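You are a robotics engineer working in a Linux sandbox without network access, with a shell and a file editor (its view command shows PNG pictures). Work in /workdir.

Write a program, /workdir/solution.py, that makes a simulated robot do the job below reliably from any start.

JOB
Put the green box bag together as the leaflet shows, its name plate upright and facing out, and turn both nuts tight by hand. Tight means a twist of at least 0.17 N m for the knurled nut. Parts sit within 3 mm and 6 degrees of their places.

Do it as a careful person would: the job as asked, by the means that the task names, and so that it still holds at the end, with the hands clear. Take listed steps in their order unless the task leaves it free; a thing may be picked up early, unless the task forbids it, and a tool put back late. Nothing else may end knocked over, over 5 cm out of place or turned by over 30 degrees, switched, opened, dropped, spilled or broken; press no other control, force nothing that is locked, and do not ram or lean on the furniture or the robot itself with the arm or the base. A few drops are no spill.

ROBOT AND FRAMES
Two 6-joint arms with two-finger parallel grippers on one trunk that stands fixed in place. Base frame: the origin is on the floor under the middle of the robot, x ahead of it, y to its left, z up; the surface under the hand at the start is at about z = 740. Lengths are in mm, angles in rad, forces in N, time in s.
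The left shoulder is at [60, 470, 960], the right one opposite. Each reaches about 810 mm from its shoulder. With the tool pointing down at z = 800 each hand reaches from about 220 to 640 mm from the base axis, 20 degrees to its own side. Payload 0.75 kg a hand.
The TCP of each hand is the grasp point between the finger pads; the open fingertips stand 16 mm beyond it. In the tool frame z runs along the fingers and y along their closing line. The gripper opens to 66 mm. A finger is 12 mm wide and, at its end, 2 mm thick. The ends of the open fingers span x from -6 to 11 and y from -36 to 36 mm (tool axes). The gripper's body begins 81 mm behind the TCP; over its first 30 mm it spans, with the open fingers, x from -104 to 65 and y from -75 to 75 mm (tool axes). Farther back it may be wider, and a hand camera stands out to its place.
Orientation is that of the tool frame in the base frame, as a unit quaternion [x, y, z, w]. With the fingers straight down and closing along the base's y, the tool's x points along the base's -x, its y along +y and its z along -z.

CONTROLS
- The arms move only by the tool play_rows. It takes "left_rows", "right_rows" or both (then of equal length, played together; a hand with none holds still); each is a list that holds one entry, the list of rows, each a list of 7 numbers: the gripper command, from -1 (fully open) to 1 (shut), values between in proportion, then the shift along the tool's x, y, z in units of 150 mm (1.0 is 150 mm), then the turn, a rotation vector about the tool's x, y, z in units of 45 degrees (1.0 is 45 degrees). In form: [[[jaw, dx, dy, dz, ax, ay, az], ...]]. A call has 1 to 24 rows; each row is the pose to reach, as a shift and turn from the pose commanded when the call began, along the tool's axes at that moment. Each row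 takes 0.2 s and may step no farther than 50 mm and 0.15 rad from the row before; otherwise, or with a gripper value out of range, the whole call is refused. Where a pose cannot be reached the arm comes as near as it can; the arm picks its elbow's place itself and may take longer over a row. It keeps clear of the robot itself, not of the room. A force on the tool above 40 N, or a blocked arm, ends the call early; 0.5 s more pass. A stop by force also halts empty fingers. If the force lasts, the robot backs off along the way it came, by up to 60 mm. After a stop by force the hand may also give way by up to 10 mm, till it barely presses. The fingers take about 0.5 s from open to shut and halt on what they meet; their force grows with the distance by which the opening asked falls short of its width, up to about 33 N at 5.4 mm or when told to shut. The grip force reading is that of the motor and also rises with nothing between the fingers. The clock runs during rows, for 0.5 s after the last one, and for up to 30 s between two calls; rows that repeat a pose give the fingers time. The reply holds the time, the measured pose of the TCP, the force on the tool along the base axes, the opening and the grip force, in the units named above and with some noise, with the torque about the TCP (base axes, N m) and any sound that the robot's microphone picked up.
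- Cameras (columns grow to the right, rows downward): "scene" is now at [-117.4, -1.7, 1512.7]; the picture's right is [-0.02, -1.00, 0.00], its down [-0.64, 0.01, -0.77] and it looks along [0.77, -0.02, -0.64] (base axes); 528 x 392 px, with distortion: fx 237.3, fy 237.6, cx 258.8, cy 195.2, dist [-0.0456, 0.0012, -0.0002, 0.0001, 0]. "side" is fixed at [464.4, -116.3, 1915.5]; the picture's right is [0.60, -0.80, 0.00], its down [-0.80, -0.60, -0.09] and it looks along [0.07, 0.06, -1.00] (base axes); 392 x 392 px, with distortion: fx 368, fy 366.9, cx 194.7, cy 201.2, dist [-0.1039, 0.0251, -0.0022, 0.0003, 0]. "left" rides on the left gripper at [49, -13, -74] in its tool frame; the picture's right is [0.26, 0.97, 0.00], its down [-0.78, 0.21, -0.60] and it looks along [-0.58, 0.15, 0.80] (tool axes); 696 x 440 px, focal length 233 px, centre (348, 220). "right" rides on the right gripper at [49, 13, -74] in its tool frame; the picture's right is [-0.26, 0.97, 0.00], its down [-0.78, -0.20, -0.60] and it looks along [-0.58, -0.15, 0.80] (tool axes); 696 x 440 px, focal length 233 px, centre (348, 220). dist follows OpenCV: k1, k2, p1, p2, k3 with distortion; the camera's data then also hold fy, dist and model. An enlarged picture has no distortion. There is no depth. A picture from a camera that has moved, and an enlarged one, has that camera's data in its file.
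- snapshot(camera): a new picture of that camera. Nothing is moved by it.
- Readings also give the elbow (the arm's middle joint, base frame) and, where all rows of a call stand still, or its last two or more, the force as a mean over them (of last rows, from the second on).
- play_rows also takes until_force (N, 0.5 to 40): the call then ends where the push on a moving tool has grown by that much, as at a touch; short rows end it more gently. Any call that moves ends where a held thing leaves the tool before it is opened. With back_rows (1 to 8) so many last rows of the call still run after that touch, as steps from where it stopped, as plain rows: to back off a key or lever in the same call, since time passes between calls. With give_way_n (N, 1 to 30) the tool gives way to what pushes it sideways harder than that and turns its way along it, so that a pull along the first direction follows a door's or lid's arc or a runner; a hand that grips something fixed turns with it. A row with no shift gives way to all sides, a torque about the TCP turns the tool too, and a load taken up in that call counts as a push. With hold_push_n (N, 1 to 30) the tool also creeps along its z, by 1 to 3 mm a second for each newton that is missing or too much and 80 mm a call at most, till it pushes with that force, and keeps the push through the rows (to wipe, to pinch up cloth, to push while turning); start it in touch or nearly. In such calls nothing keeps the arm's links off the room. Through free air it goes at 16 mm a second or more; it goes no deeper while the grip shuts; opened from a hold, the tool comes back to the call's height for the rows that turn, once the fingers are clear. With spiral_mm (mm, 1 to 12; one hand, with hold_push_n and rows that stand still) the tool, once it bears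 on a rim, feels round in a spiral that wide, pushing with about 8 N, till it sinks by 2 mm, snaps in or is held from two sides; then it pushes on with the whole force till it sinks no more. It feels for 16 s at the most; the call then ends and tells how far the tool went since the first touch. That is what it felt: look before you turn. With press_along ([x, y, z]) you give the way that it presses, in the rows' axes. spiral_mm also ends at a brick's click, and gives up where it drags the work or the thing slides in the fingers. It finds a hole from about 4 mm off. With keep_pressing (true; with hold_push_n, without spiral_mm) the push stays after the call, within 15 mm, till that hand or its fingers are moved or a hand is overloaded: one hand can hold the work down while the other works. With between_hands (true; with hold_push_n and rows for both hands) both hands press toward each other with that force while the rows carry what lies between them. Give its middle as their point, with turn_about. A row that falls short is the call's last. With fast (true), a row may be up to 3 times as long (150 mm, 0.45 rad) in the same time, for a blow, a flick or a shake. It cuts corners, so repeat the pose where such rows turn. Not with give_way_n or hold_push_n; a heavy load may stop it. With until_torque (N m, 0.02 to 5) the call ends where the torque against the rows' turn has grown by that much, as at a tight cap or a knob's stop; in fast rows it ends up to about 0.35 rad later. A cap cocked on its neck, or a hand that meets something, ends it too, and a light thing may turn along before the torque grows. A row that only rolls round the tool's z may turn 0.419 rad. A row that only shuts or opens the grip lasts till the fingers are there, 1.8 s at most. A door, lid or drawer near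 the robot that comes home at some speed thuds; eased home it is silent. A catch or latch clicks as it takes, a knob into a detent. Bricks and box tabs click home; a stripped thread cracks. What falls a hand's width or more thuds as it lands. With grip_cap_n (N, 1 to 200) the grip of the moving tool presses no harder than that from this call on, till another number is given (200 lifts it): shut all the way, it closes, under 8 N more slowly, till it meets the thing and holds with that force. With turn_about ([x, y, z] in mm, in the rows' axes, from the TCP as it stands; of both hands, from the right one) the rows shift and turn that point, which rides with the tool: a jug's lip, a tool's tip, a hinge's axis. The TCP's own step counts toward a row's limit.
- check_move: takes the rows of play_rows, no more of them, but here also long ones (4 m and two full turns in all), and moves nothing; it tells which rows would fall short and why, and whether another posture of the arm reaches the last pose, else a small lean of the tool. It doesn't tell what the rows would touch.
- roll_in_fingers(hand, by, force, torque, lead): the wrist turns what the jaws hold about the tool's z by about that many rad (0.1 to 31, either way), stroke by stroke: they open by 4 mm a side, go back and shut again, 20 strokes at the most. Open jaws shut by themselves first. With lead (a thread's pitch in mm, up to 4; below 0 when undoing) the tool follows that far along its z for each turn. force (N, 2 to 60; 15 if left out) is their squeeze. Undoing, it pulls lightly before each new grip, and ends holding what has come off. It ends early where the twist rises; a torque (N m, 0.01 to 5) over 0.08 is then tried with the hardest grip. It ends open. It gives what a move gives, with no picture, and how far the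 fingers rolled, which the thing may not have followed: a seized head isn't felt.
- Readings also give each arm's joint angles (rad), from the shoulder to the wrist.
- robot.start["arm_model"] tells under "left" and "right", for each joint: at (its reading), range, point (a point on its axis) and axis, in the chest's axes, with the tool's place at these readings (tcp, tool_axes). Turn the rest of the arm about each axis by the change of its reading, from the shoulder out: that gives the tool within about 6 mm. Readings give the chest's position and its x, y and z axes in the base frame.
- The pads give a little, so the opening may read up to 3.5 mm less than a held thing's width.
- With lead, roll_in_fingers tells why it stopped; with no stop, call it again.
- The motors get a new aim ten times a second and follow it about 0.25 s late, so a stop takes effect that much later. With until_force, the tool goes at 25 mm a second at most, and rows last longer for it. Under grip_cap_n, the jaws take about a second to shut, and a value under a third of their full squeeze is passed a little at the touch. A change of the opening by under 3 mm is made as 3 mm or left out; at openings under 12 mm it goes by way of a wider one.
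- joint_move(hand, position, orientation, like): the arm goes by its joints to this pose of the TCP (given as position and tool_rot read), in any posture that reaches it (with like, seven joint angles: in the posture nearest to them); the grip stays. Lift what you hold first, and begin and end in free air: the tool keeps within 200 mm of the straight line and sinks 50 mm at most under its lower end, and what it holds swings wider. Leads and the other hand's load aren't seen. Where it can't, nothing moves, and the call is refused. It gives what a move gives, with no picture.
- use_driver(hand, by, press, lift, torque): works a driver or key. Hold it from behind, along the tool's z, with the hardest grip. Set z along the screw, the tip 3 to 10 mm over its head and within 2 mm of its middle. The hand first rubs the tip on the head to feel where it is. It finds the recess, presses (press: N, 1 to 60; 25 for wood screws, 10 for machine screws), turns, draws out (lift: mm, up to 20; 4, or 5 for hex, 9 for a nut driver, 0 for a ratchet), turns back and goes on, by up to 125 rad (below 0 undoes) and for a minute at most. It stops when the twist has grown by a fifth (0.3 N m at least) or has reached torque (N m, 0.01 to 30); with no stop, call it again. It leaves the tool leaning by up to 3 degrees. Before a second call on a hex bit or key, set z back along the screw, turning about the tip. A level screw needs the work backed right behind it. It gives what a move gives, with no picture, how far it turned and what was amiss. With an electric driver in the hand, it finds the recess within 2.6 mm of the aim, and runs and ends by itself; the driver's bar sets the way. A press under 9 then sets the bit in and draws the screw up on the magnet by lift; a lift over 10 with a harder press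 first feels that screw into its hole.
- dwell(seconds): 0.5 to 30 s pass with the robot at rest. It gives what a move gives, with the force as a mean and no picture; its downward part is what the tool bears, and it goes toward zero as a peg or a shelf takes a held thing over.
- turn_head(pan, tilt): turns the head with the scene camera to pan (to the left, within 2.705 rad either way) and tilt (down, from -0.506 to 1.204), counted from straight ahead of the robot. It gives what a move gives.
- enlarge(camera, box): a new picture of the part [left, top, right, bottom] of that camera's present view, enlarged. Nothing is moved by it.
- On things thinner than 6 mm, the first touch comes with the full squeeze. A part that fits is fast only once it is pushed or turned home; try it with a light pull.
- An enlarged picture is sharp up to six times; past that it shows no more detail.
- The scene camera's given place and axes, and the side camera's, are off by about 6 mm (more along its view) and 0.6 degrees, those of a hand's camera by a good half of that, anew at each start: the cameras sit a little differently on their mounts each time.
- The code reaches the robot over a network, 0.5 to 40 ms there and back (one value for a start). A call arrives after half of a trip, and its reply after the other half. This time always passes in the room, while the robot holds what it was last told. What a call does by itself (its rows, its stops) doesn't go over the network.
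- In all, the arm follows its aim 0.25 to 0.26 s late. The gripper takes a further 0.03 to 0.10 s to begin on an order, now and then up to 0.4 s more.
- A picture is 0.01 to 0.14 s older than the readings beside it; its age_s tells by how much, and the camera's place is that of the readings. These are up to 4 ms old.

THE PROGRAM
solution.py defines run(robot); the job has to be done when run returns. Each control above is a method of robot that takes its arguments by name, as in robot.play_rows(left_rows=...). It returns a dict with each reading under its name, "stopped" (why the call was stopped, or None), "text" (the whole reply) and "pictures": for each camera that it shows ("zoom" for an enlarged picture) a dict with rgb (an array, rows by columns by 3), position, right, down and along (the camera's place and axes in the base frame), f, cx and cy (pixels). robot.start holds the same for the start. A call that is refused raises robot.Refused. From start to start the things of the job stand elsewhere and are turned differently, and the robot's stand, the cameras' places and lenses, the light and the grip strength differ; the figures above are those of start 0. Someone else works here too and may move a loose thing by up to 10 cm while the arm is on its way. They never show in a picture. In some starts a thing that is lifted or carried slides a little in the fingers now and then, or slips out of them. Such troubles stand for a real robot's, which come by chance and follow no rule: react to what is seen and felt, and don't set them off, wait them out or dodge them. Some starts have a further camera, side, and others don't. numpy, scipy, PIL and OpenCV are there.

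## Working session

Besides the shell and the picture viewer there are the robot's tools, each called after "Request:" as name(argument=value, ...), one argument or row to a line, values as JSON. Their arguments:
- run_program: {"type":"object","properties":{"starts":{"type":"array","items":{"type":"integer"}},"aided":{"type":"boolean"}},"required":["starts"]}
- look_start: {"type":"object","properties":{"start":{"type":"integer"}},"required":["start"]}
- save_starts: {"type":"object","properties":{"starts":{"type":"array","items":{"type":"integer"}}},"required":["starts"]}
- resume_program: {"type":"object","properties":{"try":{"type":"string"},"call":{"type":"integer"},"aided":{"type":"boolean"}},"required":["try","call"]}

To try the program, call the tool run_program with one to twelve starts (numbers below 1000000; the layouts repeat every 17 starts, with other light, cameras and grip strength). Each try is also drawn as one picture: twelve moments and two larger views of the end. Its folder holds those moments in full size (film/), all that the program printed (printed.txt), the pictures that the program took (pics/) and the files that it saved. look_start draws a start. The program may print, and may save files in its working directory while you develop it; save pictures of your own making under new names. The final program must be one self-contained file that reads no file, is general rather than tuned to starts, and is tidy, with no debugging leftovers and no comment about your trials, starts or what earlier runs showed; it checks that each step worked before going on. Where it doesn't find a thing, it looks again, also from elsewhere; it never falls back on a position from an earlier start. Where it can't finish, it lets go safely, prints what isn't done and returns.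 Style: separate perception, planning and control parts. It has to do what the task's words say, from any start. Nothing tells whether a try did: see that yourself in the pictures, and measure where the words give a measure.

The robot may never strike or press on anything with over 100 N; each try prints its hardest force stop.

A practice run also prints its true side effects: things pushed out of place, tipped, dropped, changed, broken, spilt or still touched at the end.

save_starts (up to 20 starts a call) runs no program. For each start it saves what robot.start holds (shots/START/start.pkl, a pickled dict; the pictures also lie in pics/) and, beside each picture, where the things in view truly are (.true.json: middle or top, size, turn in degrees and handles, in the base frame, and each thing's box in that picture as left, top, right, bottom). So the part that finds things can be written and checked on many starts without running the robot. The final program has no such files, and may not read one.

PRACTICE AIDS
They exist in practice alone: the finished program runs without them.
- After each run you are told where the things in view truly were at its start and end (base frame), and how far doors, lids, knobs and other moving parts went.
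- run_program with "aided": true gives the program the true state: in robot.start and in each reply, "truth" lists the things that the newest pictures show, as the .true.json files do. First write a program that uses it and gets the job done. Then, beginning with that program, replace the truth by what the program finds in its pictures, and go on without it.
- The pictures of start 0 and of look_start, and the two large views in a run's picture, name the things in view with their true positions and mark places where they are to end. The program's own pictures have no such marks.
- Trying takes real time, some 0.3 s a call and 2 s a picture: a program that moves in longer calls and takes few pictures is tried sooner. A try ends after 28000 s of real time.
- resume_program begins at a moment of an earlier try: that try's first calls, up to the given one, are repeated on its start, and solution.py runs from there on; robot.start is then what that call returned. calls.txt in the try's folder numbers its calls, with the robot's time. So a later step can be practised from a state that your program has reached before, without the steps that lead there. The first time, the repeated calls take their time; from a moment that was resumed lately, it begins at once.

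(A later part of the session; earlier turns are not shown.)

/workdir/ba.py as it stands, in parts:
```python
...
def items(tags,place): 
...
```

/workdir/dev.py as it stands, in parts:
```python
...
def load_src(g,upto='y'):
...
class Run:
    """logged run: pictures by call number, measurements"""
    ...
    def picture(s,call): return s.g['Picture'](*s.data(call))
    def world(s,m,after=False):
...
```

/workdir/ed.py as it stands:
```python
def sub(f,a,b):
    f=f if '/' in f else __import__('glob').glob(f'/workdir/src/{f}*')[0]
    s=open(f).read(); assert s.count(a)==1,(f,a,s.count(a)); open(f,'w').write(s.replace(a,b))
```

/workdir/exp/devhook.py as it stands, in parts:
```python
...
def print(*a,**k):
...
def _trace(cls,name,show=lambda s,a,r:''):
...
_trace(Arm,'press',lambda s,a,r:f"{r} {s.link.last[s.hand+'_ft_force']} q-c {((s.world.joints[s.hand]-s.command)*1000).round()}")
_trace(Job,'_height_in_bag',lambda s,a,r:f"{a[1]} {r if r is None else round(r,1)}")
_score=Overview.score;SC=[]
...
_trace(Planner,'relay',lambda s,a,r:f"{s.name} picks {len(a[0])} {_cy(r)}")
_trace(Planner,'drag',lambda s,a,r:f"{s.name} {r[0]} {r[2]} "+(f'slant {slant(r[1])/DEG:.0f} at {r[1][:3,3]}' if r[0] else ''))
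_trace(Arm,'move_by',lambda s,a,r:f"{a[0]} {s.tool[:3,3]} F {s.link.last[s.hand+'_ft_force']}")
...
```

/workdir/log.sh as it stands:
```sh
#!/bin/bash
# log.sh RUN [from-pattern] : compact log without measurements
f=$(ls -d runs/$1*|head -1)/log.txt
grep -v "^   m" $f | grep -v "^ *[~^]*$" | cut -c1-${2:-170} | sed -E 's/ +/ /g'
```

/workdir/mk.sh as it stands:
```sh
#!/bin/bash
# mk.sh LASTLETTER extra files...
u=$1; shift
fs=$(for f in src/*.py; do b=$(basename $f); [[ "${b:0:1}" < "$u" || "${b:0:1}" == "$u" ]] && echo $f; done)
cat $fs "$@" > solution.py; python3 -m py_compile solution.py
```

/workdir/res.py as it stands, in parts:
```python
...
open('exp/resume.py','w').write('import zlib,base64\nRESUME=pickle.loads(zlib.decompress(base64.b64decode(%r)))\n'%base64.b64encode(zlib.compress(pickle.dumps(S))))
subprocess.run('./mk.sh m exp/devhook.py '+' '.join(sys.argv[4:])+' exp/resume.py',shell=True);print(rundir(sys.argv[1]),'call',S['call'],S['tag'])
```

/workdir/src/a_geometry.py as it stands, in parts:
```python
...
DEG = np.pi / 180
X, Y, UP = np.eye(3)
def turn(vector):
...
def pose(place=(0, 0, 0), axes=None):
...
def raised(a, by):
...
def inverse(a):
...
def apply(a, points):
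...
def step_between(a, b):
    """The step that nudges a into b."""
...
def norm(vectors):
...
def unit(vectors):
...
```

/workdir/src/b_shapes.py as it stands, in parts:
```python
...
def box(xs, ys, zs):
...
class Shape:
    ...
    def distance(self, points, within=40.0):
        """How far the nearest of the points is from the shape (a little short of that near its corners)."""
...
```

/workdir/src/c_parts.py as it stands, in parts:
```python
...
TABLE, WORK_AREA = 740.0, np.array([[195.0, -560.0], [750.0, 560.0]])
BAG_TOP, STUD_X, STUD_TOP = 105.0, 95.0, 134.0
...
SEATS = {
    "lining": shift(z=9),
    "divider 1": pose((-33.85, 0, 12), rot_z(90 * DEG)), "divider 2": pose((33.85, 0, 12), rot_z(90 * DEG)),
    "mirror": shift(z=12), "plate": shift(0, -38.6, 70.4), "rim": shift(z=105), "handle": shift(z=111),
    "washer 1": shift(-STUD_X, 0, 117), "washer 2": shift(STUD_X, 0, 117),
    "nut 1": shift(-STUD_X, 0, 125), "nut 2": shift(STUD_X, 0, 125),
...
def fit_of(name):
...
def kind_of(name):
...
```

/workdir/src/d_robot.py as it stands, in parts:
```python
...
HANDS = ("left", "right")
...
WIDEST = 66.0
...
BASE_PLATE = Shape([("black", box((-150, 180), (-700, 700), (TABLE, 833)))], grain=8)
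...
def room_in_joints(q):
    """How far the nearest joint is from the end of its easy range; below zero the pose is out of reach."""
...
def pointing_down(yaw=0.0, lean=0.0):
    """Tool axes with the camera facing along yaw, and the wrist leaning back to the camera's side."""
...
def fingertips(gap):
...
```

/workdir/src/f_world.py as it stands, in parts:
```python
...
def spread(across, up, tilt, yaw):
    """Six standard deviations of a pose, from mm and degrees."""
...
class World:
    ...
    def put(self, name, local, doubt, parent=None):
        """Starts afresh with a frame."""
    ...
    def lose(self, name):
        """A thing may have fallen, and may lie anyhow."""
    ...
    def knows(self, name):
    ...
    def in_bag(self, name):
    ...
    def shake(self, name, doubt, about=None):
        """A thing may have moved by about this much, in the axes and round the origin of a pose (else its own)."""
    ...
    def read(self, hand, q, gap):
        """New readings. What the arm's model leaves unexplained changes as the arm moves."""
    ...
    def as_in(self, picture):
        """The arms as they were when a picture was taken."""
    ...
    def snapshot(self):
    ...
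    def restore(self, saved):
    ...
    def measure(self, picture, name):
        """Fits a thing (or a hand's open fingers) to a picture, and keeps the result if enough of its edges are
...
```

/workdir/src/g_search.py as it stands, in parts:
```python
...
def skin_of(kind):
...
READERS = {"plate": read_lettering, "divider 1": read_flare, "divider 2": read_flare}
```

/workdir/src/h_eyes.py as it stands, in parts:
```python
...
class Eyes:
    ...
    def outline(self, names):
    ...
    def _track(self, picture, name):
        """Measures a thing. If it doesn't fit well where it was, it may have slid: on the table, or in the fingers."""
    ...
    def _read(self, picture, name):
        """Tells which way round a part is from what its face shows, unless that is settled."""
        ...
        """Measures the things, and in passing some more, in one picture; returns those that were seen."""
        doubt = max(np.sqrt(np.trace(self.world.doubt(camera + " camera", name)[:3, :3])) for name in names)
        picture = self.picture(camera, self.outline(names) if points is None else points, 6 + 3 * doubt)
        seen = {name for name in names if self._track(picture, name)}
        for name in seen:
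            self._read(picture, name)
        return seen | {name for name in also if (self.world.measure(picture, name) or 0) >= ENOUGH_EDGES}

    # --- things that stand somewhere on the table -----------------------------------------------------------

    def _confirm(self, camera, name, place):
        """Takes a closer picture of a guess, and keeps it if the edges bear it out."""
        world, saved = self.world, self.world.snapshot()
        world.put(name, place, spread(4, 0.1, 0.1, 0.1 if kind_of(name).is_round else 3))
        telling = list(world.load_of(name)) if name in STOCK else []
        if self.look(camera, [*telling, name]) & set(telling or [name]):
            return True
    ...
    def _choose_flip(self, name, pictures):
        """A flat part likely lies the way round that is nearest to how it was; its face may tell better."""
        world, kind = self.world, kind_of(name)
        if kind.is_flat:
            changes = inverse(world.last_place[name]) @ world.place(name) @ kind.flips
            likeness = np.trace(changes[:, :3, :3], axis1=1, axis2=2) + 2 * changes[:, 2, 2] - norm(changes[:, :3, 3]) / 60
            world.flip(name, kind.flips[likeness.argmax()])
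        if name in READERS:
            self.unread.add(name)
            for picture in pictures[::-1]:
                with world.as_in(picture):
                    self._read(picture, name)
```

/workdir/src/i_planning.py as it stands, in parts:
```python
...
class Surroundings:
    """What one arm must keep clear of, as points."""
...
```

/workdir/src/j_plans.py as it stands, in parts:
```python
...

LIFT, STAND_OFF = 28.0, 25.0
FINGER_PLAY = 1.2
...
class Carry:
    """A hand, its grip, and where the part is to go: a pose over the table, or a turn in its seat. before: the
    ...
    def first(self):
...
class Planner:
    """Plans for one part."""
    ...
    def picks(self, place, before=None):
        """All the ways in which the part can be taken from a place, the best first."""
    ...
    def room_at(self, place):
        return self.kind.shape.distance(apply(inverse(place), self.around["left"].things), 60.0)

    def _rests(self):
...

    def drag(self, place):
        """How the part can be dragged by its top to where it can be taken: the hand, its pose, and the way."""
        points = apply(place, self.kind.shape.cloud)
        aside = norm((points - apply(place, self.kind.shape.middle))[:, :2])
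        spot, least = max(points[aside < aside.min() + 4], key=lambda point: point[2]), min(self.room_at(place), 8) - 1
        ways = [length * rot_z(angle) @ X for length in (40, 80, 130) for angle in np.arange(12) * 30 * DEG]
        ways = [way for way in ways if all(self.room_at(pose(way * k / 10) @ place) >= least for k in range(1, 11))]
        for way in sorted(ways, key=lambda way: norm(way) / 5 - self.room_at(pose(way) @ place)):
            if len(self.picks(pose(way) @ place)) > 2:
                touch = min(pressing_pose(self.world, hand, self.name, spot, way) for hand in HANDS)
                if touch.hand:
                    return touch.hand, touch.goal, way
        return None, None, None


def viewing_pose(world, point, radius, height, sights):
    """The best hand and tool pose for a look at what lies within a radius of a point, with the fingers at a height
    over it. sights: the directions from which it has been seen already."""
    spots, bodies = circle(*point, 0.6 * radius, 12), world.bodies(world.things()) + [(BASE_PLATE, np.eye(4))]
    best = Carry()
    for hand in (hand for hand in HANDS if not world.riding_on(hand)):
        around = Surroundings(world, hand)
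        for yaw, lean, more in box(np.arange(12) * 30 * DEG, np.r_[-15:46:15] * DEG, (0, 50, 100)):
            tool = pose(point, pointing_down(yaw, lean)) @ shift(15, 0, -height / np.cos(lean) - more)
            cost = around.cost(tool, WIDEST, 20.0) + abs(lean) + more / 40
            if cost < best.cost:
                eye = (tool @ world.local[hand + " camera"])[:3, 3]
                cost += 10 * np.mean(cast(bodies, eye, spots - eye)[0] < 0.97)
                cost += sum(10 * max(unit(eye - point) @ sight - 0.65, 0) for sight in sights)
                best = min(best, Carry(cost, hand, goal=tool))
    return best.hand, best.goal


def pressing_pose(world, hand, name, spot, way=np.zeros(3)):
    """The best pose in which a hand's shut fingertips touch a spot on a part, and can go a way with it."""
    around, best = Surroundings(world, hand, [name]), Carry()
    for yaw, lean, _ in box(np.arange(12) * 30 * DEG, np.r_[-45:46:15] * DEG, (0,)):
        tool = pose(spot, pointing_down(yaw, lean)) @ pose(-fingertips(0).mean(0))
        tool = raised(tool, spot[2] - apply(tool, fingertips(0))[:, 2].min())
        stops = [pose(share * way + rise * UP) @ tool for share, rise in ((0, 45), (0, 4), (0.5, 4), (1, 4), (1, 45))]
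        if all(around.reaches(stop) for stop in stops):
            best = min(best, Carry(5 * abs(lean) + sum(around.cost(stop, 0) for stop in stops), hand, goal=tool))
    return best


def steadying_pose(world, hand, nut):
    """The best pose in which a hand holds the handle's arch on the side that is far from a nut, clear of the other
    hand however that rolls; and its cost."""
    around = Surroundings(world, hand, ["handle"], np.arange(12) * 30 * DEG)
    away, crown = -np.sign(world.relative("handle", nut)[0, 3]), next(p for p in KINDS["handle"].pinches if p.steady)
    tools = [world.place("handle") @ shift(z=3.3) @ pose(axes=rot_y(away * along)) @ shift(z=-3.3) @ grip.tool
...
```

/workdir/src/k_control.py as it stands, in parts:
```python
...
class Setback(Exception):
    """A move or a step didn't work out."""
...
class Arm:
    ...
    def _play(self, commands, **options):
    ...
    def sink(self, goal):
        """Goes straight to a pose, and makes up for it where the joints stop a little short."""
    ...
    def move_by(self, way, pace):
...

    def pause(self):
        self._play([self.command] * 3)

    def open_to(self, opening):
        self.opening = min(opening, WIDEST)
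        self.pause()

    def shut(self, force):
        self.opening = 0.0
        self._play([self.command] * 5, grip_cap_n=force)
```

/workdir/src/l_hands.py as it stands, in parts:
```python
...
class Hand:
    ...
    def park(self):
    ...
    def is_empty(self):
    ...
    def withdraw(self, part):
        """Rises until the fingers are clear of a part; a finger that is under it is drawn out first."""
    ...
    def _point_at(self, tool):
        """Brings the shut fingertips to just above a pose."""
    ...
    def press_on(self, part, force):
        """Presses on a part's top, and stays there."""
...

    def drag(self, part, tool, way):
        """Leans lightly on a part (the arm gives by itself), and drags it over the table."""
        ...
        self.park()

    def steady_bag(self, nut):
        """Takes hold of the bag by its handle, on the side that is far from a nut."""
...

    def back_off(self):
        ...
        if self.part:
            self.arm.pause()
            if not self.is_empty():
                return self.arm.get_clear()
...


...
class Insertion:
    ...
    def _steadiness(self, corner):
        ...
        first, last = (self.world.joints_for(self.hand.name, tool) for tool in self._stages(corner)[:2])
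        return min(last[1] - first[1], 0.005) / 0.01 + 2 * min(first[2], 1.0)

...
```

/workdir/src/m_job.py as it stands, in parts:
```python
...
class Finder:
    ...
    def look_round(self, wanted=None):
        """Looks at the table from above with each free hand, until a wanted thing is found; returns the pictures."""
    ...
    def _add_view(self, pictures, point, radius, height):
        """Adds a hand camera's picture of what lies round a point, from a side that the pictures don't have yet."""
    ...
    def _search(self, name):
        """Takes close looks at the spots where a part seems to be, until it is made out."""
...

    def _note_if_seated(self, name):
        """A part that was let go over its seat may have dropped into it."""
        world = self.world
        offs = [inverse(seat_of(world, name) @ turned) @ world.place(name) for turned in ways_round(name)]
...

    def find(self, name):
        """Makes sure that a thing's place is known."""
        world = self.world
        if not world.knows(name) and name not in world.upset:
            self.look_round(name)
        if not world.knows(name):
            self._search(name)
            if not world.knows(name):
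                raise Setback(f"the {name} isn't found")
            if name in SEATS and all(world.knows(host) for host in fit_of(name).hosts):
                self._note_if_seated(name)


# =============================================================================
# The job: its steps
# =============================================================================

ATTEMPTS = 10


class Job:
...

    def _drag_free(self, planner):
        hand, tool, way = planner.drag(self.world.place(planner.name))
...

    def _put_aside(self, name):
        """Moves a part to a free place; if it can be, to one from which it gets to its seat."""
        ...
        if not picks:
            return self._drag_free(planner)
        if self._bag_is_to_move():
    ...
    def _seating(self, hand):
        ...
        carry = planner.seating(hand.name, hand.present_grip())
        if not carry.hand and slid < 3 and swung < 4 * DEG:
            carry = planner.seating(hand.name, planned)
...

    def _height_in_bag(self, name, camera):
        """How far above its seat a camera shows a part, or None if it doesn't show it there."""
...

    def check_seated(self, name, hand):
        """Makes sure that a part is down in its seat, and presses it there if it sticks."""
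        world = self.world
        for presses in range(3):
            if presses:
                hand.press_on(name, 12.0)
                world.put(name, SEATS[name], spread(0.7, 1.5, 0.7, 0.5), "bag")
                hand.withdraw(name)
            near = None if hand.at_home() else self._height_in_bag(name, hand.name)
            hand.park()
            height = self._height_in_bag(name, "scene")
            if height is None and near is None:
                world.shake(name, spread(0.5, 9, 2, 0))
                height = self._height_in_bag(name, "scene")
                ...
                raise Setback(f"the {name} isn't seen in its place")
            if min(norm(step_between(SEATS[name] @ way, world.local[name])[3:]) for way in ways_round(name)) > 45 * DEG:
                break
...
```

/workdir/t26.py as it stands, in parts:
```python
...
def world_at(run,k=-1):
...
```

```bash
cd /workdir && cat > t29.py <<'E'
from dev import *
import re
load_src(globals(),'m')
order=list(SEATS)
for run in sys.argv[1:]:
    R=Run(run,globals());print(run)
    calls=[(int(m.group(1)),m.group(2)) for m in re.finditer(r'_height_in_bag c\d+-(\d+) \d+s (\w+)',open(R.dir+'/log.txt').read())]
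    out={}
    for c,cam in calls:
        ms=[k for k,M in enumerate(R.meas) if M['call']==c and M['name']!='bag']
        if not ms: continue
        k=ms[-1];n=R.meas[k]['name'];pic=R.picture(c);i=order.index(n)
        for m,tag in ((n,'in'),(order[min(i+1,10)],'out')):
            w=R.world(k,True);w.covariance=w.covariance*0.3;w.put(m,SEATS[m],spread(0.7,3,0.7,0.5),'bag');s=w.measure(pic,m)
            out.setdefault(m,[]).append(f"{tag}-{cam[0]} {s if s is None else round(s,2)}")
    for m,v in out.items(): print('  ',m,*sorted(v),sep=' | ')
E
python3 t29.py 034_start9 034_start11 034_start0 034_start10
```

```text
034_start9
   | lining | in-l 0.86 | in-s 0.53
   | divider 1 | in-l 0.87 | in-s 1.0 | out-l 0.05 | out-s 0.05
   | divider 2 | in-l 0.75 | in-s 0.96 | out-l None | out-s 0.1
   | mirror | in-l 0.96 | in-s 1.0 | out-l 0.28 | out-s 0.09
   | plate | in-l 0.96 | in-s 1.0 | out-l 0.92 | out-s 0.32
   | rim | in-r 0.89 | in-s 0.97 | out-l 0.65 | out-s 0.3
   | handle | in-r 0.79 | in-s 0.83 | out-r 0.2 | out-s 0.08
   | washer 1 | in-l 0.89 | in-s 0.94 | out-r 0.14 | out-s 0.15
   | washer 2 | in-r 0.92 | in-s 0.92 | out-l None | out-s 0.18
   | nut 1 | out-r None | out-s 0.27
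034_start11
   | lining | in-l 0.82 | in-s 0.6
   | divider 1 | in-l 0.77 | in-s 0.98 | out-l 0.06 | out-s 0.09
   | divider 2 | in-l 0.83 | in-s 1.0 | out-l None | out-s 0.09
   | mirror | in-l 0.96 | in-s 0.96 | out-l 0.27 | out-s 0.04
   | plate | in-l 0.35 | in-s 1.0 | out-l 0.56 | out-s 0.33
   | rim | in-r 0.81 | in-s 0.93 | out-l 0.47 | out-s 0.3
   | handle | in-r 0.75 | in-s 0.82 | out-r 0.2 | out-s 0.07
   | washer 1 | in-l 0.93 | in-s 0.91 | out-r 0.21 | out-s 0.14
   | washer 2 | in-r 0.96 | in-s 0.92 | out-l None | out-s 0.16
   | nut 1 | out-r None | out-s 0.39
034_start0
   | lining | in-l 0.78 | in-s 0.57
   | divider 1 | in-l 0.79 | in-s 1.0 | out-l 0.05 | out-s 0.05
   | divider 2 | in-l 0.65 | in-s 0.97 | out-l None | out-s 0.08
   | mirror | in-l 0.93 | in-s 0.99 | out-l 0.0 | out-s 0.05
   | plate | in-l 0.97 | in-s 1.0 | out-l 0.81 | out-s 0.34
   | rim | in-r 0.85 | in-s 0.97 | out-l 0.36 | out-s 0.31
   | handle | in-r 0.87 | in-s 0.86 | out-r 0.21 | out-s 0.09
   | washer 1 | in-l 0.94 | in-s 0.92 | out-r 0.19 | out-s 0.16
   | washer 2 | in-r 0.88 | in-s 0.92 | out-l None | out-s 0.18
   | nut 1 | out-r None | out-s 0.29
034_start10
   | lining | in-l 0.88 | in-s 0.64
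   | divider 1 | in-l 0.8 | in-s 0.97 | out-l 0.05 | out-s 0.04
   | divider 2 | in-l 0.84 | in-s 0.98 | out-l None | out-s 0.1
   | mirror | in-l 0.95 | in-s 0.98 | out-l 0.3 | out-s 0.06
   | plate | in-l 0.8 | in-s 1.0 | out-l 0.83 | out-s 0.32
   | rim | in-l 0.85 | in-s 0.94 | out-l 0.43 | out-s 0.31
   | handle | in-r 0.84 | in-s 0.81 | out-l 0.14 | out-s 0.09
   | washer 1 | in-l 0.87 | in-s 0.92 | out-r 0.21 | out-s 0.13
   | washer 2 | in-r 0.95 | in-s 0.92 | out-l None | out-s 0.16
   | nut 1 | out-r None | out-s 0.38
```

```bash
cd /workdir && cat > t30.py <<'E'
from dev import *
import re
load_src(globals(),'m')
for run in sys.argv[1:]:
    R=Run(run,globals());first=min(k for k,M in enumerate(R.meas) if M['name']=='lining' and M['before'][2]['lining'] in HANDS);out=[]
    for k,M in enumerate(R.meas[:first]):
        if M['name']=='bag' and M['share']>.55:
            pic=R.picture(M['call']);w=R.world(k,True);w.covariance=w.covariance*0.3;w.put('lining',SEATS['lining'],spread(0.7,4,0.7,0.5),'bag');s=w.measure(pic,'lining')
            out.append(f"{pic.camera[0]}{pic.f:.0f} {s if s is None else round(s,2)}")
    print(run,*out,sep=' | ')
R=Run('034_start14',globals());out=[]
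for k,M in enumerate(R.meas):
    if M['name']=='bag' and 170<M['call']<330 and M['share']>.55:
        pic=R.picture(M['call']);w=R.world(k,True);w.covariance=w.covariance*0.3;w.put('lining',SEATS['lining'],spread(0.7,4,0.7,0.5),'bag');s=w.measure(pic,'lining')
        out.append(f"{pic.camera[0]}{pic.f:.0f} {s if s is None else round(s,2)}")
print('in',*out,sep=' | ')
E
python3 t30.py 034_start9 034_start11 034_start0 034_start10 034_start13; for s in 9 0 10; do grep -B14 "doesn't see the washer" runs/034_start$s/log.txt | grep -v "^   m.* \(bag\|holder\|rest\|lining\|nut\|divider\|mirror\|plate\|rim\|handle\)" | cut -c1-170 | tail -6; done
```

```text
034_start9 | s1315 0.46 | s1315 0.45 | s1315 0.47 | l233 0.54 | l233 0.4 | l233 0.55 | r233 0.42 | r233 0.32 | r233 0.59 | s1726 0.36 | s1726 0.37 | s1726 0.41 | s1726 0.13 | s1726 0.36 | s1726 0.15 | r398 0.19 | r398 0.39 | r398 0.39 | r396 0.29 | r396 0.38 | r396 0.39 | r385 0.15 | r385 0.14 | r385 0.35 | s1610 0.3 | s1639 0.27
034_start11 | s1368 0.38 | l233 0.63 | l233 0.3 | l233 0.36 | r233 0.41 | r233 0.29 | r233 0.58 | s1442 0.1 | s1442 0.1 | r390 0.27 | r390 0.35 | r390 0.35 | r387 0.15 | r387 0.37 | r387 0.37 | r367 0.08 | r367 0.08 | r367 0.08 | s1430 0.08 | s1430 0.11
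034_start0 | s1322 0.38 | l233 0.61 | l233 0.39 | l233 0.5 | r233 0.45 | r233 0.35 | r233 0.51 | s1417 0.09 | s1417 0.34 | s1417 0.43 | r396 0.42 | r396 0.42 | r396 0.41 | r391 0.4 | r391 0.4 | r391 0.4 | r379 0.32 | r379 0.32 | r379 0.33 | s1407 0.34 | s1407 0.31
034_start10 | s1378 0.09 | l233 0.36 | l233 0.42 | l233 0.49 | r233 0.38 | r233 0.24 | r233 0.56 | s1494 0.09 | s1494 0.09 | r395 0.06 | r395 0.24 | r395 0.36 | r395 0.15 | r395 0.38 | r395 0.37 | r373 0.15 | r373 0.14 | r373 0.34 | s1482 0.05 | s1482 0.07
034_start13 | s1374 0.39 | l233 0.62 | l233 0.33 | l233 0.44 | r233 0.57 | r233 0.22 | r233 0.68 | s1703 0.18 | s1703 0.34 | s1703 0.35 | s1703 0.05 | s1703 0.34 | s1703 0.35 | r394 0.36 | r394 0.36 | r394 0.37 | r391 0.06 | r391 0.35 | r391 0.33 | r377 0.43 | r377 0.43 | r377 0.48 | s1594 0.32 | s1625 0.28
in | s1622 0.52 | l233 0.73 | l233 1.0 | r233 0.73 | r233 1.0 | s1624 0.55 | s1624 0.55 | s1624 0.55
 review_table c830-833 1s ho79 re65 wa100 wa99 nu96 nu96 unknown []
 relay c833-833 3s washer 1 picks 15 right lean 35 pinch [0.  0.  6.5] w25 cost 5.2 goal [470.  35. 740.] tilt 0 yaw 30
   m379 c837 right f1397 washer 1 0.00 0.0 0.0 0.0 0.0 0.0 0.0
   m380 c837 right f1397 washer 1 0.00 0.0 0.0 0.0 0.0 0.0 0.0
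   m381 c837 right f1397 washer 1 0.00 0.0 0.0 0.0 0.0 0.0 0.0
Setback: the right hand doesn't see the washer 1
 set_down c982-993 0s right F [-2.4, -0.5, 0.3]
 review_table c996-999 1s ho68 re66 wa97 wa100 nu98 nu98 unknown []
   m379 c1003 left f1191 washer 1 0.00 0.0 0.0 0.0 0.0 0.0 0.0
   m380 c1003 left f1191 washer 1 0.00 0.0 0.0 0.0 0.0 0.0 0.0
   m381 c1003 left f1191 washer 1 0.00 0.0 0.0 0.0 0.0 0.0 0.0
Setback: the left hand doesn't see the washer 1
 likely_spots c861-861 2s washer 2 near [ 327. -145.  879.] [[337.0, -153.0, 745.0]]
 identify c874-874 2s washer 2 True [ 337. -153.  740.] tilt 0 yaw -180 unread set() m2.06 e0.93 t0 | m2.06 e0.93 t0 | m2.03 e0.93 t180
   m376 c878 right f1276 washer 2 0.00 0.0 0.0 0.0 0.0 0.0 0.0
   m377 c878 right f1276 washer 2 0.00 0.0 0.0 0.0 0.0 0.0 0.0
   m378 c878 right f1276 washer 2 0.00 0.0 0.0 0.0 0.0 0.0 0.0
Setback: the right hand doesn't see the washer 2
```

```bash
cd /workdir && PYTHONPATH=. python3 - <<'E'
from ed import sub
def cut(f,a,b,new):
    s=open(f).read();i=s.index(a);j=s.index(b,i);open(f,'w').write(s[:i]+new+s[j:])
# --- seat test
sub('h','''    # --- things that stand somewhere on the table ---''','''    def height_in_bag(self, name, picture):
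        """How far above its seat a picture shows a part; None if it doesn't show it there."""
        world = self.world
        with world.as_in(picture):
            self._track(picture, "bag")
            saved = world.snapshot()
            for up, tilt in ((1.5, 0.7), (9, 2)):
                world.put(name, SEATS[name], spread(0.7, up, tilt, 0.5), "bag")
                if (world.measure(picture, name) or 0) > 0.65:
                    self._read(picture, name)
                    return world.local[name][2, 3] - SEATS[name][2, 3]
        world.restore(saved)
        return None

    # --- things that stand somewhere on the table ---''')
sub('m','''    def _note_if_seated(self, name):
        """A part that was let go over its seat may have dropped into it."""
''','''    def height_in_bag(self, name):
        """How far above its seat a part is; None if it isn't there. The lining shows well only from close by."""
        seated = apply(self.world.place("bag") @ SEATS[name], kind_of(name).shape.cloud)
        pictures = [self.eyes.picture("scene", np.vstack([self.eyes.outline(["bag"]), seated]), 12)]
        if name == "lining":
            self._add_view(pictures, apply(self.world.place("bag"), BAG_TOP * UP), 100, 110)
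        return self.eyes.height_in_bag(name, pictures[-1])

    def _note_if_seated(self, name):
        """A part that is found over its seat may be part of the way in."""
''')
cut('src/m_job.py','    def find(self, name):','# =====','''    def find(self, name):
        """Makes sure that a thing's place is known. A part that has fallen may have dropped into its seat."""
        world = self.world
        if world.knows(name):
            return
        has_seat = name in SEATS and all(host == "bag" or world.in_bag(host) for host in fit_of(name).hosts)
        if name not in world.upset:
            self.look_round(name)
        elif has_seat and self.height_in_bag(name) is not None:
            world.upset.remove(name)
        if not world.knows(name):
            self._search(name)
            if not world.knows(name):
                raise Setback(f"the {name} isn't found")
            if has_seat:
                self._note_if_seated(name)


''')
cut('src/m_job.py','    def _height_in_bag(self','            if min(norm(step_between(SEATS','''    def check_seated(self, name, hand):
        """Makes sure that a part is down in its seat, and presses it there if it sticks."""
        world = self.world
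        for presses in range(3):
            if presses:
                hand.press_on(name, 12.0)
                hand.withdraw(name)
            hand.park()
            height = self.finder.height_in_bag(name)
            if height is None:
                world.lose(name)
                raise Setback(f"the {name} isn't seen in its place")
''')
sub('exp/devhook.py',"""_trace(Job,'_height_in_bag',lambda s,a,r:f"{a[1]} {r if r is None else round(r,1)}")""","""_trace(Finder,'height_in_bag',lambda s,a,r:f"{a[0]} {r if r is None else round(r,1)}")""")
# a lost part's face has to be read anew
sub('h','''        if name in READERS:
            self.unread.add(name)
            for picture in pictures[::-1]:
                with world.as_in(picture):
                    self._read(picture, name)
''','''        if name in READERS:
            self.unread.add(name)
        for picture in pictures[::-1]:
            with world.as_in(picture):
                self._read(picture, name)
''')
sub('h','''            saved = world.snapshot()
            for up, tilt in''','''            saved = world.snapshot()
            self.unread |= {name} & {"plate"}
            for up, tilt in''')
# --- grip settles
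sub('k','''    def pause(self):
        self._play([self.command] * 3)
''','''    def pause(self):
        self._play([self.command] * 3)

    def let_fingers_settle(self):
        for _ in range(5):
            before = self.gap
            self.pause()
            if abs(self.gap - before) < 0.5:
                return
''')
sub('l','''            self.arm.pause()
            if not self.is_empty():''','''            self.arm.let_fingers_settle()
            if not self.is_empty():''')
# --- lead-in within reach
sub('l','''        return min(last[1] - first[1], 0.005) / 0.01 + 2 * min(first[2], 1.0)''','''        return (np.clip((last[1] - first[1]) / 0.01, -1, 0.5) + 2 * min(first[2], 1.0)
                + 20 * min(room_in_joints(first), room_in_joints(last), 0.05))''')
sub('m','if not carry.hand and slid < 3 and','if not carry.hand and slid < 6 and')
# --- push instead of drag
cut('src/j_plans.py','    def drag(self, place):','def viewing_pose','''    # --- out of a corner ------------------------------------------------------------------------------------

    def _pushed(self, place, spot, way):
        """The poses that the part goes through as a fingertip pushes it at a spot; off its middle, that turns it."""
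        shape = self.kind.shape
        girth = np.mean(norm(((shape.cloud - shape.middle) @ place[:3, :3].T)[:, :2]) ** 2) / 2
        for k in range(8):
            at = spot + way * k / 8
            arm = (at - apply(place, shape.middle)) * [1, 1, 0]
            place = pose(at + way / 8, turn(np.cross(arm, way / 8) / (girth + arm @ arm))) @ pose(-at) @ place
            yield place

    def _sides(self, place):
        """Spots along the top of the part's sides, each with the direction that leads out."""
        points, normals, _ = skin_of(self.kind)
        points, normals, sides = apply(place, points), unit(normals) @ place[:3, :3].T, []
        for k in np.argsort(-points[:, 2]):
            if abs(normals[k, 2]) < 0.5 and all(norm((points[k] - spot)[:2]) > 12 for spot, _ in sides):
                sides.append((points[k], unit(normals[k] * [1, 1, 0])))
        return sides

    def push(self, place):
        """How a fingertip can push the part to where it can be taken: the hand, its first pose, and its way."""
        pushes, least = [], min(self.room_at(place), 6) - 1
        for spot, out in self._sides(place):
            for length in (35, 70):
                places = list(self._pushed(place, spot, -length * out))
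                turned = norm(step_between(place, places[-1])[3:])
                if turned < 70 * DEG and all(self.room_at(one) >= least for one in places):
                    pushes.append((length / 7 + 20 * turned - self.room_at(places[-1]), spot, out, length, places[-1]))
        for _, spot, out, length, end in sorted(pushes, key=lambda push: push[0]):
            start = np.r_[(spot + RUN_IN * out)[:2], max(spot[2] - 10, TABLE - 2.5)]
            if len(self.picks(end)) > 2:
                touch = min(pressing_pose(self.world, hand, self.name, start, -(length + RUN_IN) * out) for hand in HANDS)
                if touch.hand:
                    return touch.hand, touch.goal, -(length + RUN_IN) * out
        return None, None, None


''')
sub('j','LIFT, STAND_OFF = 28.0, 25.0','LIFT, STAND_OFF, RUN_IN = 28.0, 25.0, 15.0')
sub('j','''        return self.kind.shape.distance(apply(inverse(place), self.around["left"].things), 60.0)
''','''        before_robot = apply(place, self.kind.shape.hull)[:, 0].min() - BASE_PLATE.high[0]
        return self.kind.shape.distance(apply(inverse(place), self.around["left"].things), min(before_robot, 60.0))
''')
cut('src/j_plans.py','def pressing_pose','def steadying_pose','''def pressing_pose(world, hand, name, spot, way=np.zeros(3)):
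    """The best pose in which a hand's shut fingertips are at a spot on or beside a part, and can go a way from there."""
    whole, others, best = Surroundings(world, hand), Surroundings(world, hand, [name]), Carry()
    stops = [(whole, 0, 45), (whole, 0, 4), (others, 0.5, 4), (others, 1, 4), (others, 1, 45)]
    for yaw, lean, _ in box(np.arange(12) * 30 * DEG, np.r_[-45:46:15] * DEG, (0,)):
        tool = pose(spot, pointing_down(yaw, lean)) @ pose(-fingertips(0).mean(0))
        tool = raised(tool, spot[2] - apply(tool, fingertips(0))[:, 2].min())
        cost = 4 * abs(lean) + 3 * abs(tool[:3, 1] @ unit(np.cross(way, UP))) - 8 * min(tool[:3, 2] @ unit(way), 0)
        for around, share, rise in stops:
            cost += around.cost(pose(share * way + rise * UP) @ tool, 0) if cost < best.cost else np.inf
        best = min(best, Carry(cost, hand, goal=tool))
    return best


''')
cut('src/l_hands.py','    def drag(self','    def steady_bag','''    def push(self, part, tool, way):
        """Pushes a part over the table with shut fingertips. Where it ends has to be looked for."""
        self._point_at(tool)
        self.arm.rise(-3, 3)
        self.arm.move_by(way, 5)
        self.arm.move_by(45 * UP - 8 * unit(way), 8)
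        self.world.shake(part, spread(20, 0, 0, 20))
        self.world.lose(part)
        self.arm.open_to(WIDEST)
        self.park()

''')
sub('l','''        self.world.shake(part, spread(20, 0, 0, 20))
''','')
cut('src/m_job.py','    def _drag_free','    def _put_aside','''    def _push_free(self, planner):
        hand, tool, way = planner.push(self.world.place(planner.name))
        if not hand:
            self.world.lose(planner.name)
            raise Setback(f"no way is found to get at the {planner.name}")
        self.hands[hand].push(planner.name, tool, way)

''')
sub('m','return self._drag_free(planner)','return self._push_free(planner)')
sub('exp/devhook.py',"_trace(Planner,'drag'","_trace(Planner,'push'")
E
cat > t27.py <<'E'
from t26 import *
for run,k in (('032_start1',-1),('032_start2',-1),('032_start5',-1),('034_start13',-1),('034_start13',4),('034_start10',-1)):
    w,n,c=world_at(run,k);P=Planner(w,n);t=time.time()
    print(run,n,c,apply(w.place(n),kind_of(n).shape.middle),len(P.picks(w.place(n))),len(P._sides(w.place(n))),end=' ');h,tool,way=P.push(w.place(n));print(h,way,(tool[:3,3],tool[:3,2],tool[:3,1]) if h else '',round(time.time()-t))
E
python3 t27.py; sed -n '/^def read_lettering/,$p' src/g_search.py
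```

```text
032_start1 divider 2 460 [361.29 -26.77 743.27] 0 23 right [ 48.66 -11.5    0.  ] (array([323.55, -39.94, 754.72]), array([-0.61,  0.35, -0.71]), array([-0.5 , -0.87,  0.  ])) 6
032_start2 mirror 569 [358.25 117.79 741.41] 35 14 left [ 10.07 -48.97  -0.  ] (array([358.96, 162.52, 751.99]), array([-0.5 ,  0.  , -0.87]), array([0., 1., 0.])) 2
032_start5 plate 590 [430.18 198.64 740.32] 96 10 left [-49.52  -6.91   0.  ] (array([461.45, 193.98, 755.49]), array([ 0.  ,  0.5 , -0.87]), array([-1.,  0.,  0.])) 2
034_start13 handle 3040 [ 256.29 -179.63  750.43] 0 26 right [ 41.73 -27.54   0.  ] (array([ 246.36, -227.51,  771.57]), array([-0.22, -0.13, -0.97]), array([-0.5 ,  0.87,  0.  ])) 5
034_start13 plate 536 [ 280.46 -133.33  741.62] 0 9 right [84.97 -2.13  0.  ] (array([ 253.84, -140.32,  754.72]), array([-0.35,  0.61, -0.71]), array([-0.87, -0.5 ,  0.  ])) 3
034_start10 nut 2 1438 [666.05 -11.62 753.31] 0 5 None None  2
def read_lettering(picture, world, name):
    """The flip that the plate's pose needs (None if the picture doesn't tell), and whether that settles it."""
    face = Face(picture, world, name, np.arange(-21.25, 21.5, 0.5), np.arange(22.75, 9, -0.5))
    clear = cv2.erode(face.clear.astype(np.uint8), np.ones((5, 11), np.uint8)) > 0
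    if face.detail < 0.7 or clear[8:20].mean() < 0.3:
        return None, False
    fits = np.array([lettering_fit(face.tones[::way, ::way], clear[::way, ::way]) for way in BOTH])
    if fits.max() > 0.6 and np.ptp(fits) > 0.15:
        return face.flips[fits.argmax()], True
    blank = fits.max() < 0.45 and clear.mean() > 0.6 and strokes(face.tones)[clear].std() < 0.022
    return kind_of(name).flips[2] if blank and face.is_front else None, False


def read_flare(picture, world, name):
    """The same for a divider, whose groove flares at the top: there the groove's sides lie farther out."""
    face = Face(picture, world, name, np.arange(-8, 8.1, 0.25), np.arange(89, 0.9, -0.5))
    if face.detail < 1.8 or not face.clear[[0, 20, -21, -1]].all():
        return None, False
    slopes, flares = np.gradient(face.tones, axis=1), []
    for rows in (slopes, slopes[::-1]):
        end, plain = rows[1:4].mean(0), rows[12:20].mean(0)
        flares.append(sum((np.roll(end, -way * 5) - end)[side] @ plain[side] / (plain[14:51] @ plain[14:51])
                          for way, side in ((-1, slice(14, 28)), (1, slice(37, 51)))))
    return (face.flips[np.argmax(flares)], True) if np.ptp(flares) > 0.25 else (None, False)


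READERS = {"plate": read_lettering, "divider 1": read_flare, "divider 2": read_flare}
```

```bash
cd /workdir && PYTHONPATH=. python3 - <<'E'
from ed import sub
sub('h','''            self.unread |= {name} & {"plate"}
''','')
sub('h','''                    self._read(picture, name)
                    return world.local''','''                    self._read_anew(name, [picture])
                    return world.local''')
sub('h','''        if name in READERS:
            self.unread.add(name)
        for picture in pictures[::-1]:
            with world.as_in(picture):
                self._read(picture, name)
''','''        self._read_anew(name, pictures)
''')
sub('h','''    def look(self, camera, names''','''    def _read_anew(self, name, pictures):
        if name in READERS:
            self.unread.add(name)
        for picture in pictures[::-1]:
            with self.world.as_in(picture):
                self._read(picture, name)

    def look(self, camera, names''')
E
python3 res.py 034_start13 id4 plate
```

```text
/workdir/runs/034_start13 call 536 plate
```

Request:
resume_program(
  try="runs/034_start13",
  call=536,
)

```text
start 13: the program ran to its end; ended at 1298 s after 85 calls; force stops 0; side effects: none; picture: runs/035_start13/film.png
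truly, at the start (base frame, mm): bag lining middle [309.0, 310.0, 788.0], turned -3.0 degrees; divider middle [575.0, 312.0, 791.0], turned -70.0 degrees; divider middle [599.0, 248.0, 791.0], turned -70.0 degrees; mirror panel middle [624.0, 181.0, 790.0], turned -70.0 degrees; name plate middle [648.0, 117.0, 762.0], turned -70.0 degrees; bag rim middle [552.0, -357.0, 757.0], turned -87.0 degrees; bag handle middle [651.0, -321.0, 776.0], turned -87.0 degrees; leather washer middle [444.0, -82.0, 744.0], turned -18.0 degrees; leather washer middle [434.0, -185.0, 744.0], turned -55.0 degrees; knurled nut middle [453.0, 103.0, 751.0], turned -84.0 degrees; knurled nut middle [233.0, 137.0, 751.0], turned 117.0 degrees; box bag middle [516.0, -50.0, 807.0], turned -90.0 degrees; rim rest middle [552.0, -357.0, 747.0], turned -87.0 degrees
truly, at the end (base frame, mm): bag lining middle [263.0, 8.0, 797.0], turned -89.0 degrees; divider middle [263.0, 42.0, 798.0], turned 2.0 degrees; divider middle [264.0, -27.0, 798.0], turned 1.0 degrees; mirror panel middle [264.0, 7.0, 797.0], turned -89.0 degrees; name plate middle [224.0, 8.0, 826.0], turned -89.0 degrees; bag rim middle [552.0, -357.0, 757.0], turned -87.0 degrees; bag handle middle [651.0, -321.0, 776.0], turned -87.0 degrees; leather washer middle [444.0, -82.0, 744.0], turned -18.0 degrees; leather washer middle [434.0, -185.0, 744.0], turned -55.0 degrees; knurled nut middle [453.0, 103.0, 751.0], turned -84.0 degrees; knurled nut middle [396.0, 210.0, 751.0], turned 27.0 degrees
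```

```bash
cd /workdir && ./log.sh 035_start13 190 | grep -v "review_table\|likely_spots"; python3 - <<'E'
import pickle
d=pickle.load(open('/workdir/runs/034_start13/dev.pkl','rb'));print([(k,i['call']) for k,i in enumerate(d['ids']) if i['name']=='handle'][:2])
E
```

```text
 push c539-539 1s plate right [84.97 -2.13 0. ] slant 45 at [ 253.84 -140.32 754.72]
 settle c542-544 0s True miss [0.25 0.37] sag [ 0. 16. 7. 1. -3. -4.]
 move_by c545-546 0s [-0. -0. -3.] [ 253.52 -140.45 758.93] F [-5.0, -8.4, 15.0]
 move_by c546-547 0s [84.97 -2.13 0. ] [ 322.28 -131.35 758.79] F [-7.3, 0.8, 8.5]
 move_by c547-548 0s [-8. 0.2 45. ] [ 332.39 -142.35 799.84] F [2.5, 1.4, -2.3]
 height_in_bag c555-556 0s plate None
 identify c582-582 4s plate True [ 336. -138. 742.] tilt 90 yaw 89 unread {'plate'} m2.09 e0.98 t90 | m2.08 e0.98 t90 | m2.08 e0.98 t90
 settle c587-592 0s True miss [0.6 0.21] sag [-0. 26. 0. -3. 1. 2.]
 take c582-599 0s plate right lean 40 gap 48.6 off [ 0.31 -0.07 3.91 0.36 -1.98 -0.01]
== _seating c599-599 0s right lean 40 pinch [ 0. 2.65 26. ] w50 cost 2.9 goal [0 slip 3.5 2.0
 READ plate scene camera c 602 [0] True
 settle c603-606 0s True miss [0.4 0.09] sag [ 0. 27. 4. -3. -2. -2.]
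 _sinks_to c608-609 0s True [1.99 2.93] Fz 0.3
 _sinks_to c609-611 0s True [1.05 1.25] Fz 0.6
 _engage c603-613 1s True height 17.8
 _sinks_to c613-614 0s True [0.37 1.42] Fz 0.5
 READ plate scene camera c 621 [0] True
 height_in_bag c620-621 0s plate -0.8
== fit c536-621 17s ('plate',) t=948 clock 1297.6 [-0.53 -0.35 -0.76 0.18 -0.22 -0.05]
[(10, 917), (11, 966)]
```

```bash
cd /workdir && PYTHONPATH=. python3 - <<'E'
from ed import sub
sub('j','max(spot[2] - 10, TABLE - 2.5)','max(spot[2] - 10, TABLE - 0.5)')
sub('l','''        self.arm.sink(raised(tool, 3))

    def press_on''','''        self.arm.sink(raised(tool, 5))

    def press_on''')
sub('l','self.arm.rise(-3, 3)','self.arm.rise(-5, 3)')
E
python3 res.py 034_start13 id11 handle
```

```text
/workdir/runs/034_start13 call 966 handle
```

Request:
resume_program(
  try="runs/034_start13",
  call=966,
)

```text
start 13: the program ran to its end; ended at 4004 s after 857 calls; force stops 0; side effects: bag handle on the floor; picture: runs/036_start13/film.png
truly, at the start (base frame, mm): bag lining middle [309.0, 310.0, 788.0], turned -3.0 degrees; divider middle [575.0, 312.0, 791.0], turned -70.0 degrees; divider middle [599.0, 248.0, 791.0], turned -70.0 degrees; mirror panel middle [624.0, 181.0, 790.0], turned -70.0 degrees; name plate middle [648.0, 117.0, 762.0], turned -70.0 degrees; bag rim middle [552.0, -357.0, 757.0], turned -87.0 degrees; bag handle middle [651.0, -321.0, 776.0], turned -87.0 degrees; leather washer middle [444.0, -82.0, 744.0], turned -18.0 degrees; leather washer middle [434.0, -185.0, 744.0], turned -55.0 degrees; knurled nut middle [453.0, 103.0, 751.0], turned -84.0 degrees; knurled nut middle [233.0, 137.0, 751.0], turned 117.0 degrees; box bag middle [516.0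, -50.0, 807.0], turned -90.0 degrees; rim rest middle [552.0, -357.0, 747.0], turned -87.0 degrees
truly, at the end (base frame, mm): bag lining middle [263.0, 13.0, 797.0], turned -90.0 degrees; divider middle [263.0, 47.0, 798.0], turned 0.0 degrees; divider middle [263.0, -22.0, 798.0], turned 0.0 degrees; mirror panel middle [263.0, 12.0, 797.0], turned -90.0 degrees; name plate middle [223.0, 13.0, 826.0], turned -90.0 degrees; bag rim middle [262.0, 14.0, 848.0], turned -90.0 degrees; bag handle middle [14.0, -816.0, 10.0], turned -17.0 degrees; leather washer middle [444.0, -82.0, 744.0], turned -18.0 degrees; leather washer middle [434.0, -185.0, 744.0], turned -55.0 degrees; knurled nut middle [453.0, 103.0, 751.0], turned -84.0 degrees; knurled nut middle [396.0, 210.0, 751.0], turned 27.0 degrees
Setback: the handle isn't found
Setback: the handle isn't found
Setback: the handle isn't found
Setback: the handle isn't found
Setback: the handle isn't found
Setback: the handle isn't found
Setback: the handle isn't found
Setback: the handle isn't found
Setback: the handle isn't found
Setback: the handle isn't found
Not done: handle
```

```bash
cd /workdir && ./log.sh 036_start13 190 | grep -v "review_table\|likely_spots\|settle\|_sinks"
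```

```text
 identify c1020-1020 3s handle False unread set() m0.76 e0.26 t9 | m-0.15 e0.00 t16 | m-0.17 e0.00 t27
 identify c1032-1032 3s handle False unread set() m0.35 e0.05 t14 | m0.09 e0.03 t17 | m-0.01 e0.00 t0
 identify c1038-1038 4s handle False unread set() m0.52 e0.08 t50 | m0.48 e0.15 t0 | m-0.18 e0.00 t23
 identify c1042-1042 4s handle False unread set() m-0.11 e0.00 t33 | m-0.13 e0.00 t10 | m-0.13 e0.00 t35
Setback: the handle isn't found
 identify c1121-1121 3s handle False unread set() 
 identify c1127-1127 4s handle False unread set() 
Setback: the handle isn't found
 identify c1207-1207 3s handle False unread set() m0.49 e0.07 t15 | m-0.08 e0.00 t11 | m-0.17 e0.00 t10
 identify c1213-1213 4s handle False unread set() m0.00 e0.00 t69
Setback: the handle isn't found
 identify c1291-1291 3s handle False unread set() m0.42 e0.05 t25 | m0.33 e0.05 t10 | m0.25 e0.04 t12
 identify c1295-1295 4s handle False unread set() m0.82 e0.31 t15 | m0.60 e0.13 t14 | m0.47 e0.14 t0
Setback: the handle isn't found
 identify c1376-1376 3s handle False unread set() m0.41 e0.16 t15 | m0.28 e0.10 t0 | m-0.19 e0.00 t46
 identify c1380-1380 4s handle False unread set() m0.31 e0.10 t57 | m0.28 e0.09 t0 | m-0.15 e0.00 t29
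Setback: the handle isn't found
 identify c1457-1457 3s handle False unread set() m0.66 e0.23 t0 | m0.32 e0.06 t6 | m-0.11 e0.00 t6
 identify c1461-1461 4s handle False unread set() 
Setback: the handle isn't found
 identify c1543-1543 3s handle False unread set() m0.00 e0.00 t64 | m0.00 e0.00 t84
 identify c1549-1549 4s handle False unread set() m0.00 e0.00 t14 | m0.00 e0.00 t84
Setback: the handle isn't found
 identify c1628-1628 3s handle False unread set() m0.67 e0.18 t109 | m0.55 e0.24 t14 | m-0.02 e0.00 t0
 identify c1634-1634 5s handle False unread set() m0.84 e0.38 t12 | m0.46 e0.14 t12 | m0.32 e0.08 t0
Setback: the handle isn't found
 identify c1713-1713 3s handle False unread set() m0.28 e0.03 t11 | m0.14 e0.02 t4 | m-0.14 e0.00 t3
 identify c1717-1717 4s handle False unread set() m0.87 e0.35 t8 | m0.31 e0.03 t16 | m-0.15 e0.00 t0
Setback: the handle isn't found
 identify c1794-1794 3s handle False unread set() m0.35 e0.04 t5 | m-0.15 e0.00 t35 | m-0.16 e0.00 t35
 identify c1798-1798 4s handle False unread set() m0.79 e0.27 t6 | m0.62 e0.31 t14 | m0.54 e0.12 t0
Setback: the handle isn't found
Not done: handle
```

```bash
cd /workdir && ./log.sh 036_start13 190 | head -8; head -30 runs/036_start13/log.txt | cut -c1-120 | tail -22; sed -n '960,972p' runs/036_start13/calls.txt | cut -c1-200
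```

```text
 review_table c966-969 2s ho75 re71 ha3 wa100 wa100 nu98 nu98 unknown ['handle']
 likely_spots c1006-1006 3s handle near [ 285. -188. 753.] [[270.0, -15.0, 828.0], [276.0, 35.0, 846.0]]
 identify c1020-1020 3s handle False unread set() m0.76 e0.26 t9 | m-0.15 e0.00 t16 | m-0.17 e0.00 t27
 identify c1032-1032 3s handle False unread set() m0.35 e0.05 t14 | m0.09 e0.03 t17 | m-0.01 e0.00 t0
 identify c1038-1038 4s handle False unread set() m0.52 e0.08 t50 | m0.48 e0.15 t0 | m-0.18 e0.00 t23
 identify c1042-1042 4s handle False unread set() m-0.11 e0.00 t33 | m-0.13 e0.00 t10 | m-0.13 e0.00 t35
 likely_spots c1067-1067 6s handle near [ 285. -188. 753.] []
Setback: the handle isn't found
   m7 c977 left f233 left 0.96 0.0 0.0 -0.0 0.0 0.0 0.0
   m8 c977 left f233 rim 0.92 0.0 -0.3 -0.1 -0.0 -0.0 -0.0
   m9 c977 left f233 washer 1 1.00 0.8 -0.1 0.8 -0.1 -0.1 0.1
   m10 c977 left f233 washer 2 0.94 0.1 -0.1 0.1 -0.0 -0.0 -0.0
   m11 c978 left f1073 handle 0.08 0.0 0.0 0.0 0.0 0.0 0.0
   m12 c978 left f1073 handle 0.08 0.0 0.0 0.0 0.0 0.0 0.0
   m13 c978 left f1073 handle 0.09 0.0 0.0 0.0 0.0 0.0 0.0
   m14 c980 left f1002 handle 0.06 0.0 0.0 0.0 0.0 0.0 0.0
   m15 c980 left f1002 handle 0.06 0.0 0.0 0.0 0.0 0.0 0.0
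   m16 c980 left f1002 handle 0.07 0.0 0.0 0.0 0.0 0.0 0.0
   m17 c985 right f233 right 0.98 0.0 0.0 -0.0 0.0 -0.0 0.0
   m18 c985 right f233 bag 0.97 -0.4 0.4 0.2 0.0 0.0 -0.0
   m19 c985 right f233 divider 1 0.91 0.4 0.6 0.5 0.1 -0.0 -0.0
   m20 c985 right f233 divider 2 0.39 0.0 0.0 0.0 0.0 0.0 0.0
   m21 c985 right f233 rim 0.78 -0.2 0.0 -1.2 -0.0 -0.2 -0.0
   m22 c985 right f233 washer 1 0.92 -0.2 -0.4 -0.0 -0.0 0.0 -0.0
   m23 c985 right f233 washer 2 0.80 -0.1 -0.2 -0.1 -0.0 0.0 -0.0
   m24 c988 right f233 right 0.96 0.0 0.0 -0.0 0.0 -0.0 -0.0
   m25 c988 right f233 washer 1 0.91 0.2 -0.1 -0.0 -0.0 -0.0 -0.0
   m26 c988 right f233 washer 2 0.92 0.1 0.1 0.1 0.0 -0.0 -0.0
   m27 c990 right f233 right 0.99 0.0 0.0 -0.0 0.0 -0.0 0.0
   m28 c990 right f233 rim 1.00 -0.6 -0.0 0.1 0.0 0.1 0.0
960 2115.6 s joint_move
961 2121.3 s play_rows
962 2124.9 s play_rows
963 2124.9 s enlarge
964 2130.4 s play_rows
965 2134.1 s play_rows
966 2134.9 s joint_move
967 2135.0 s enlarge
968 2135.0 s enlarge
969 2135.1 s enlarge
970 2141.3 s play_rows
971 2141.3 s snapshot
972 2142.2 s enlarge
```

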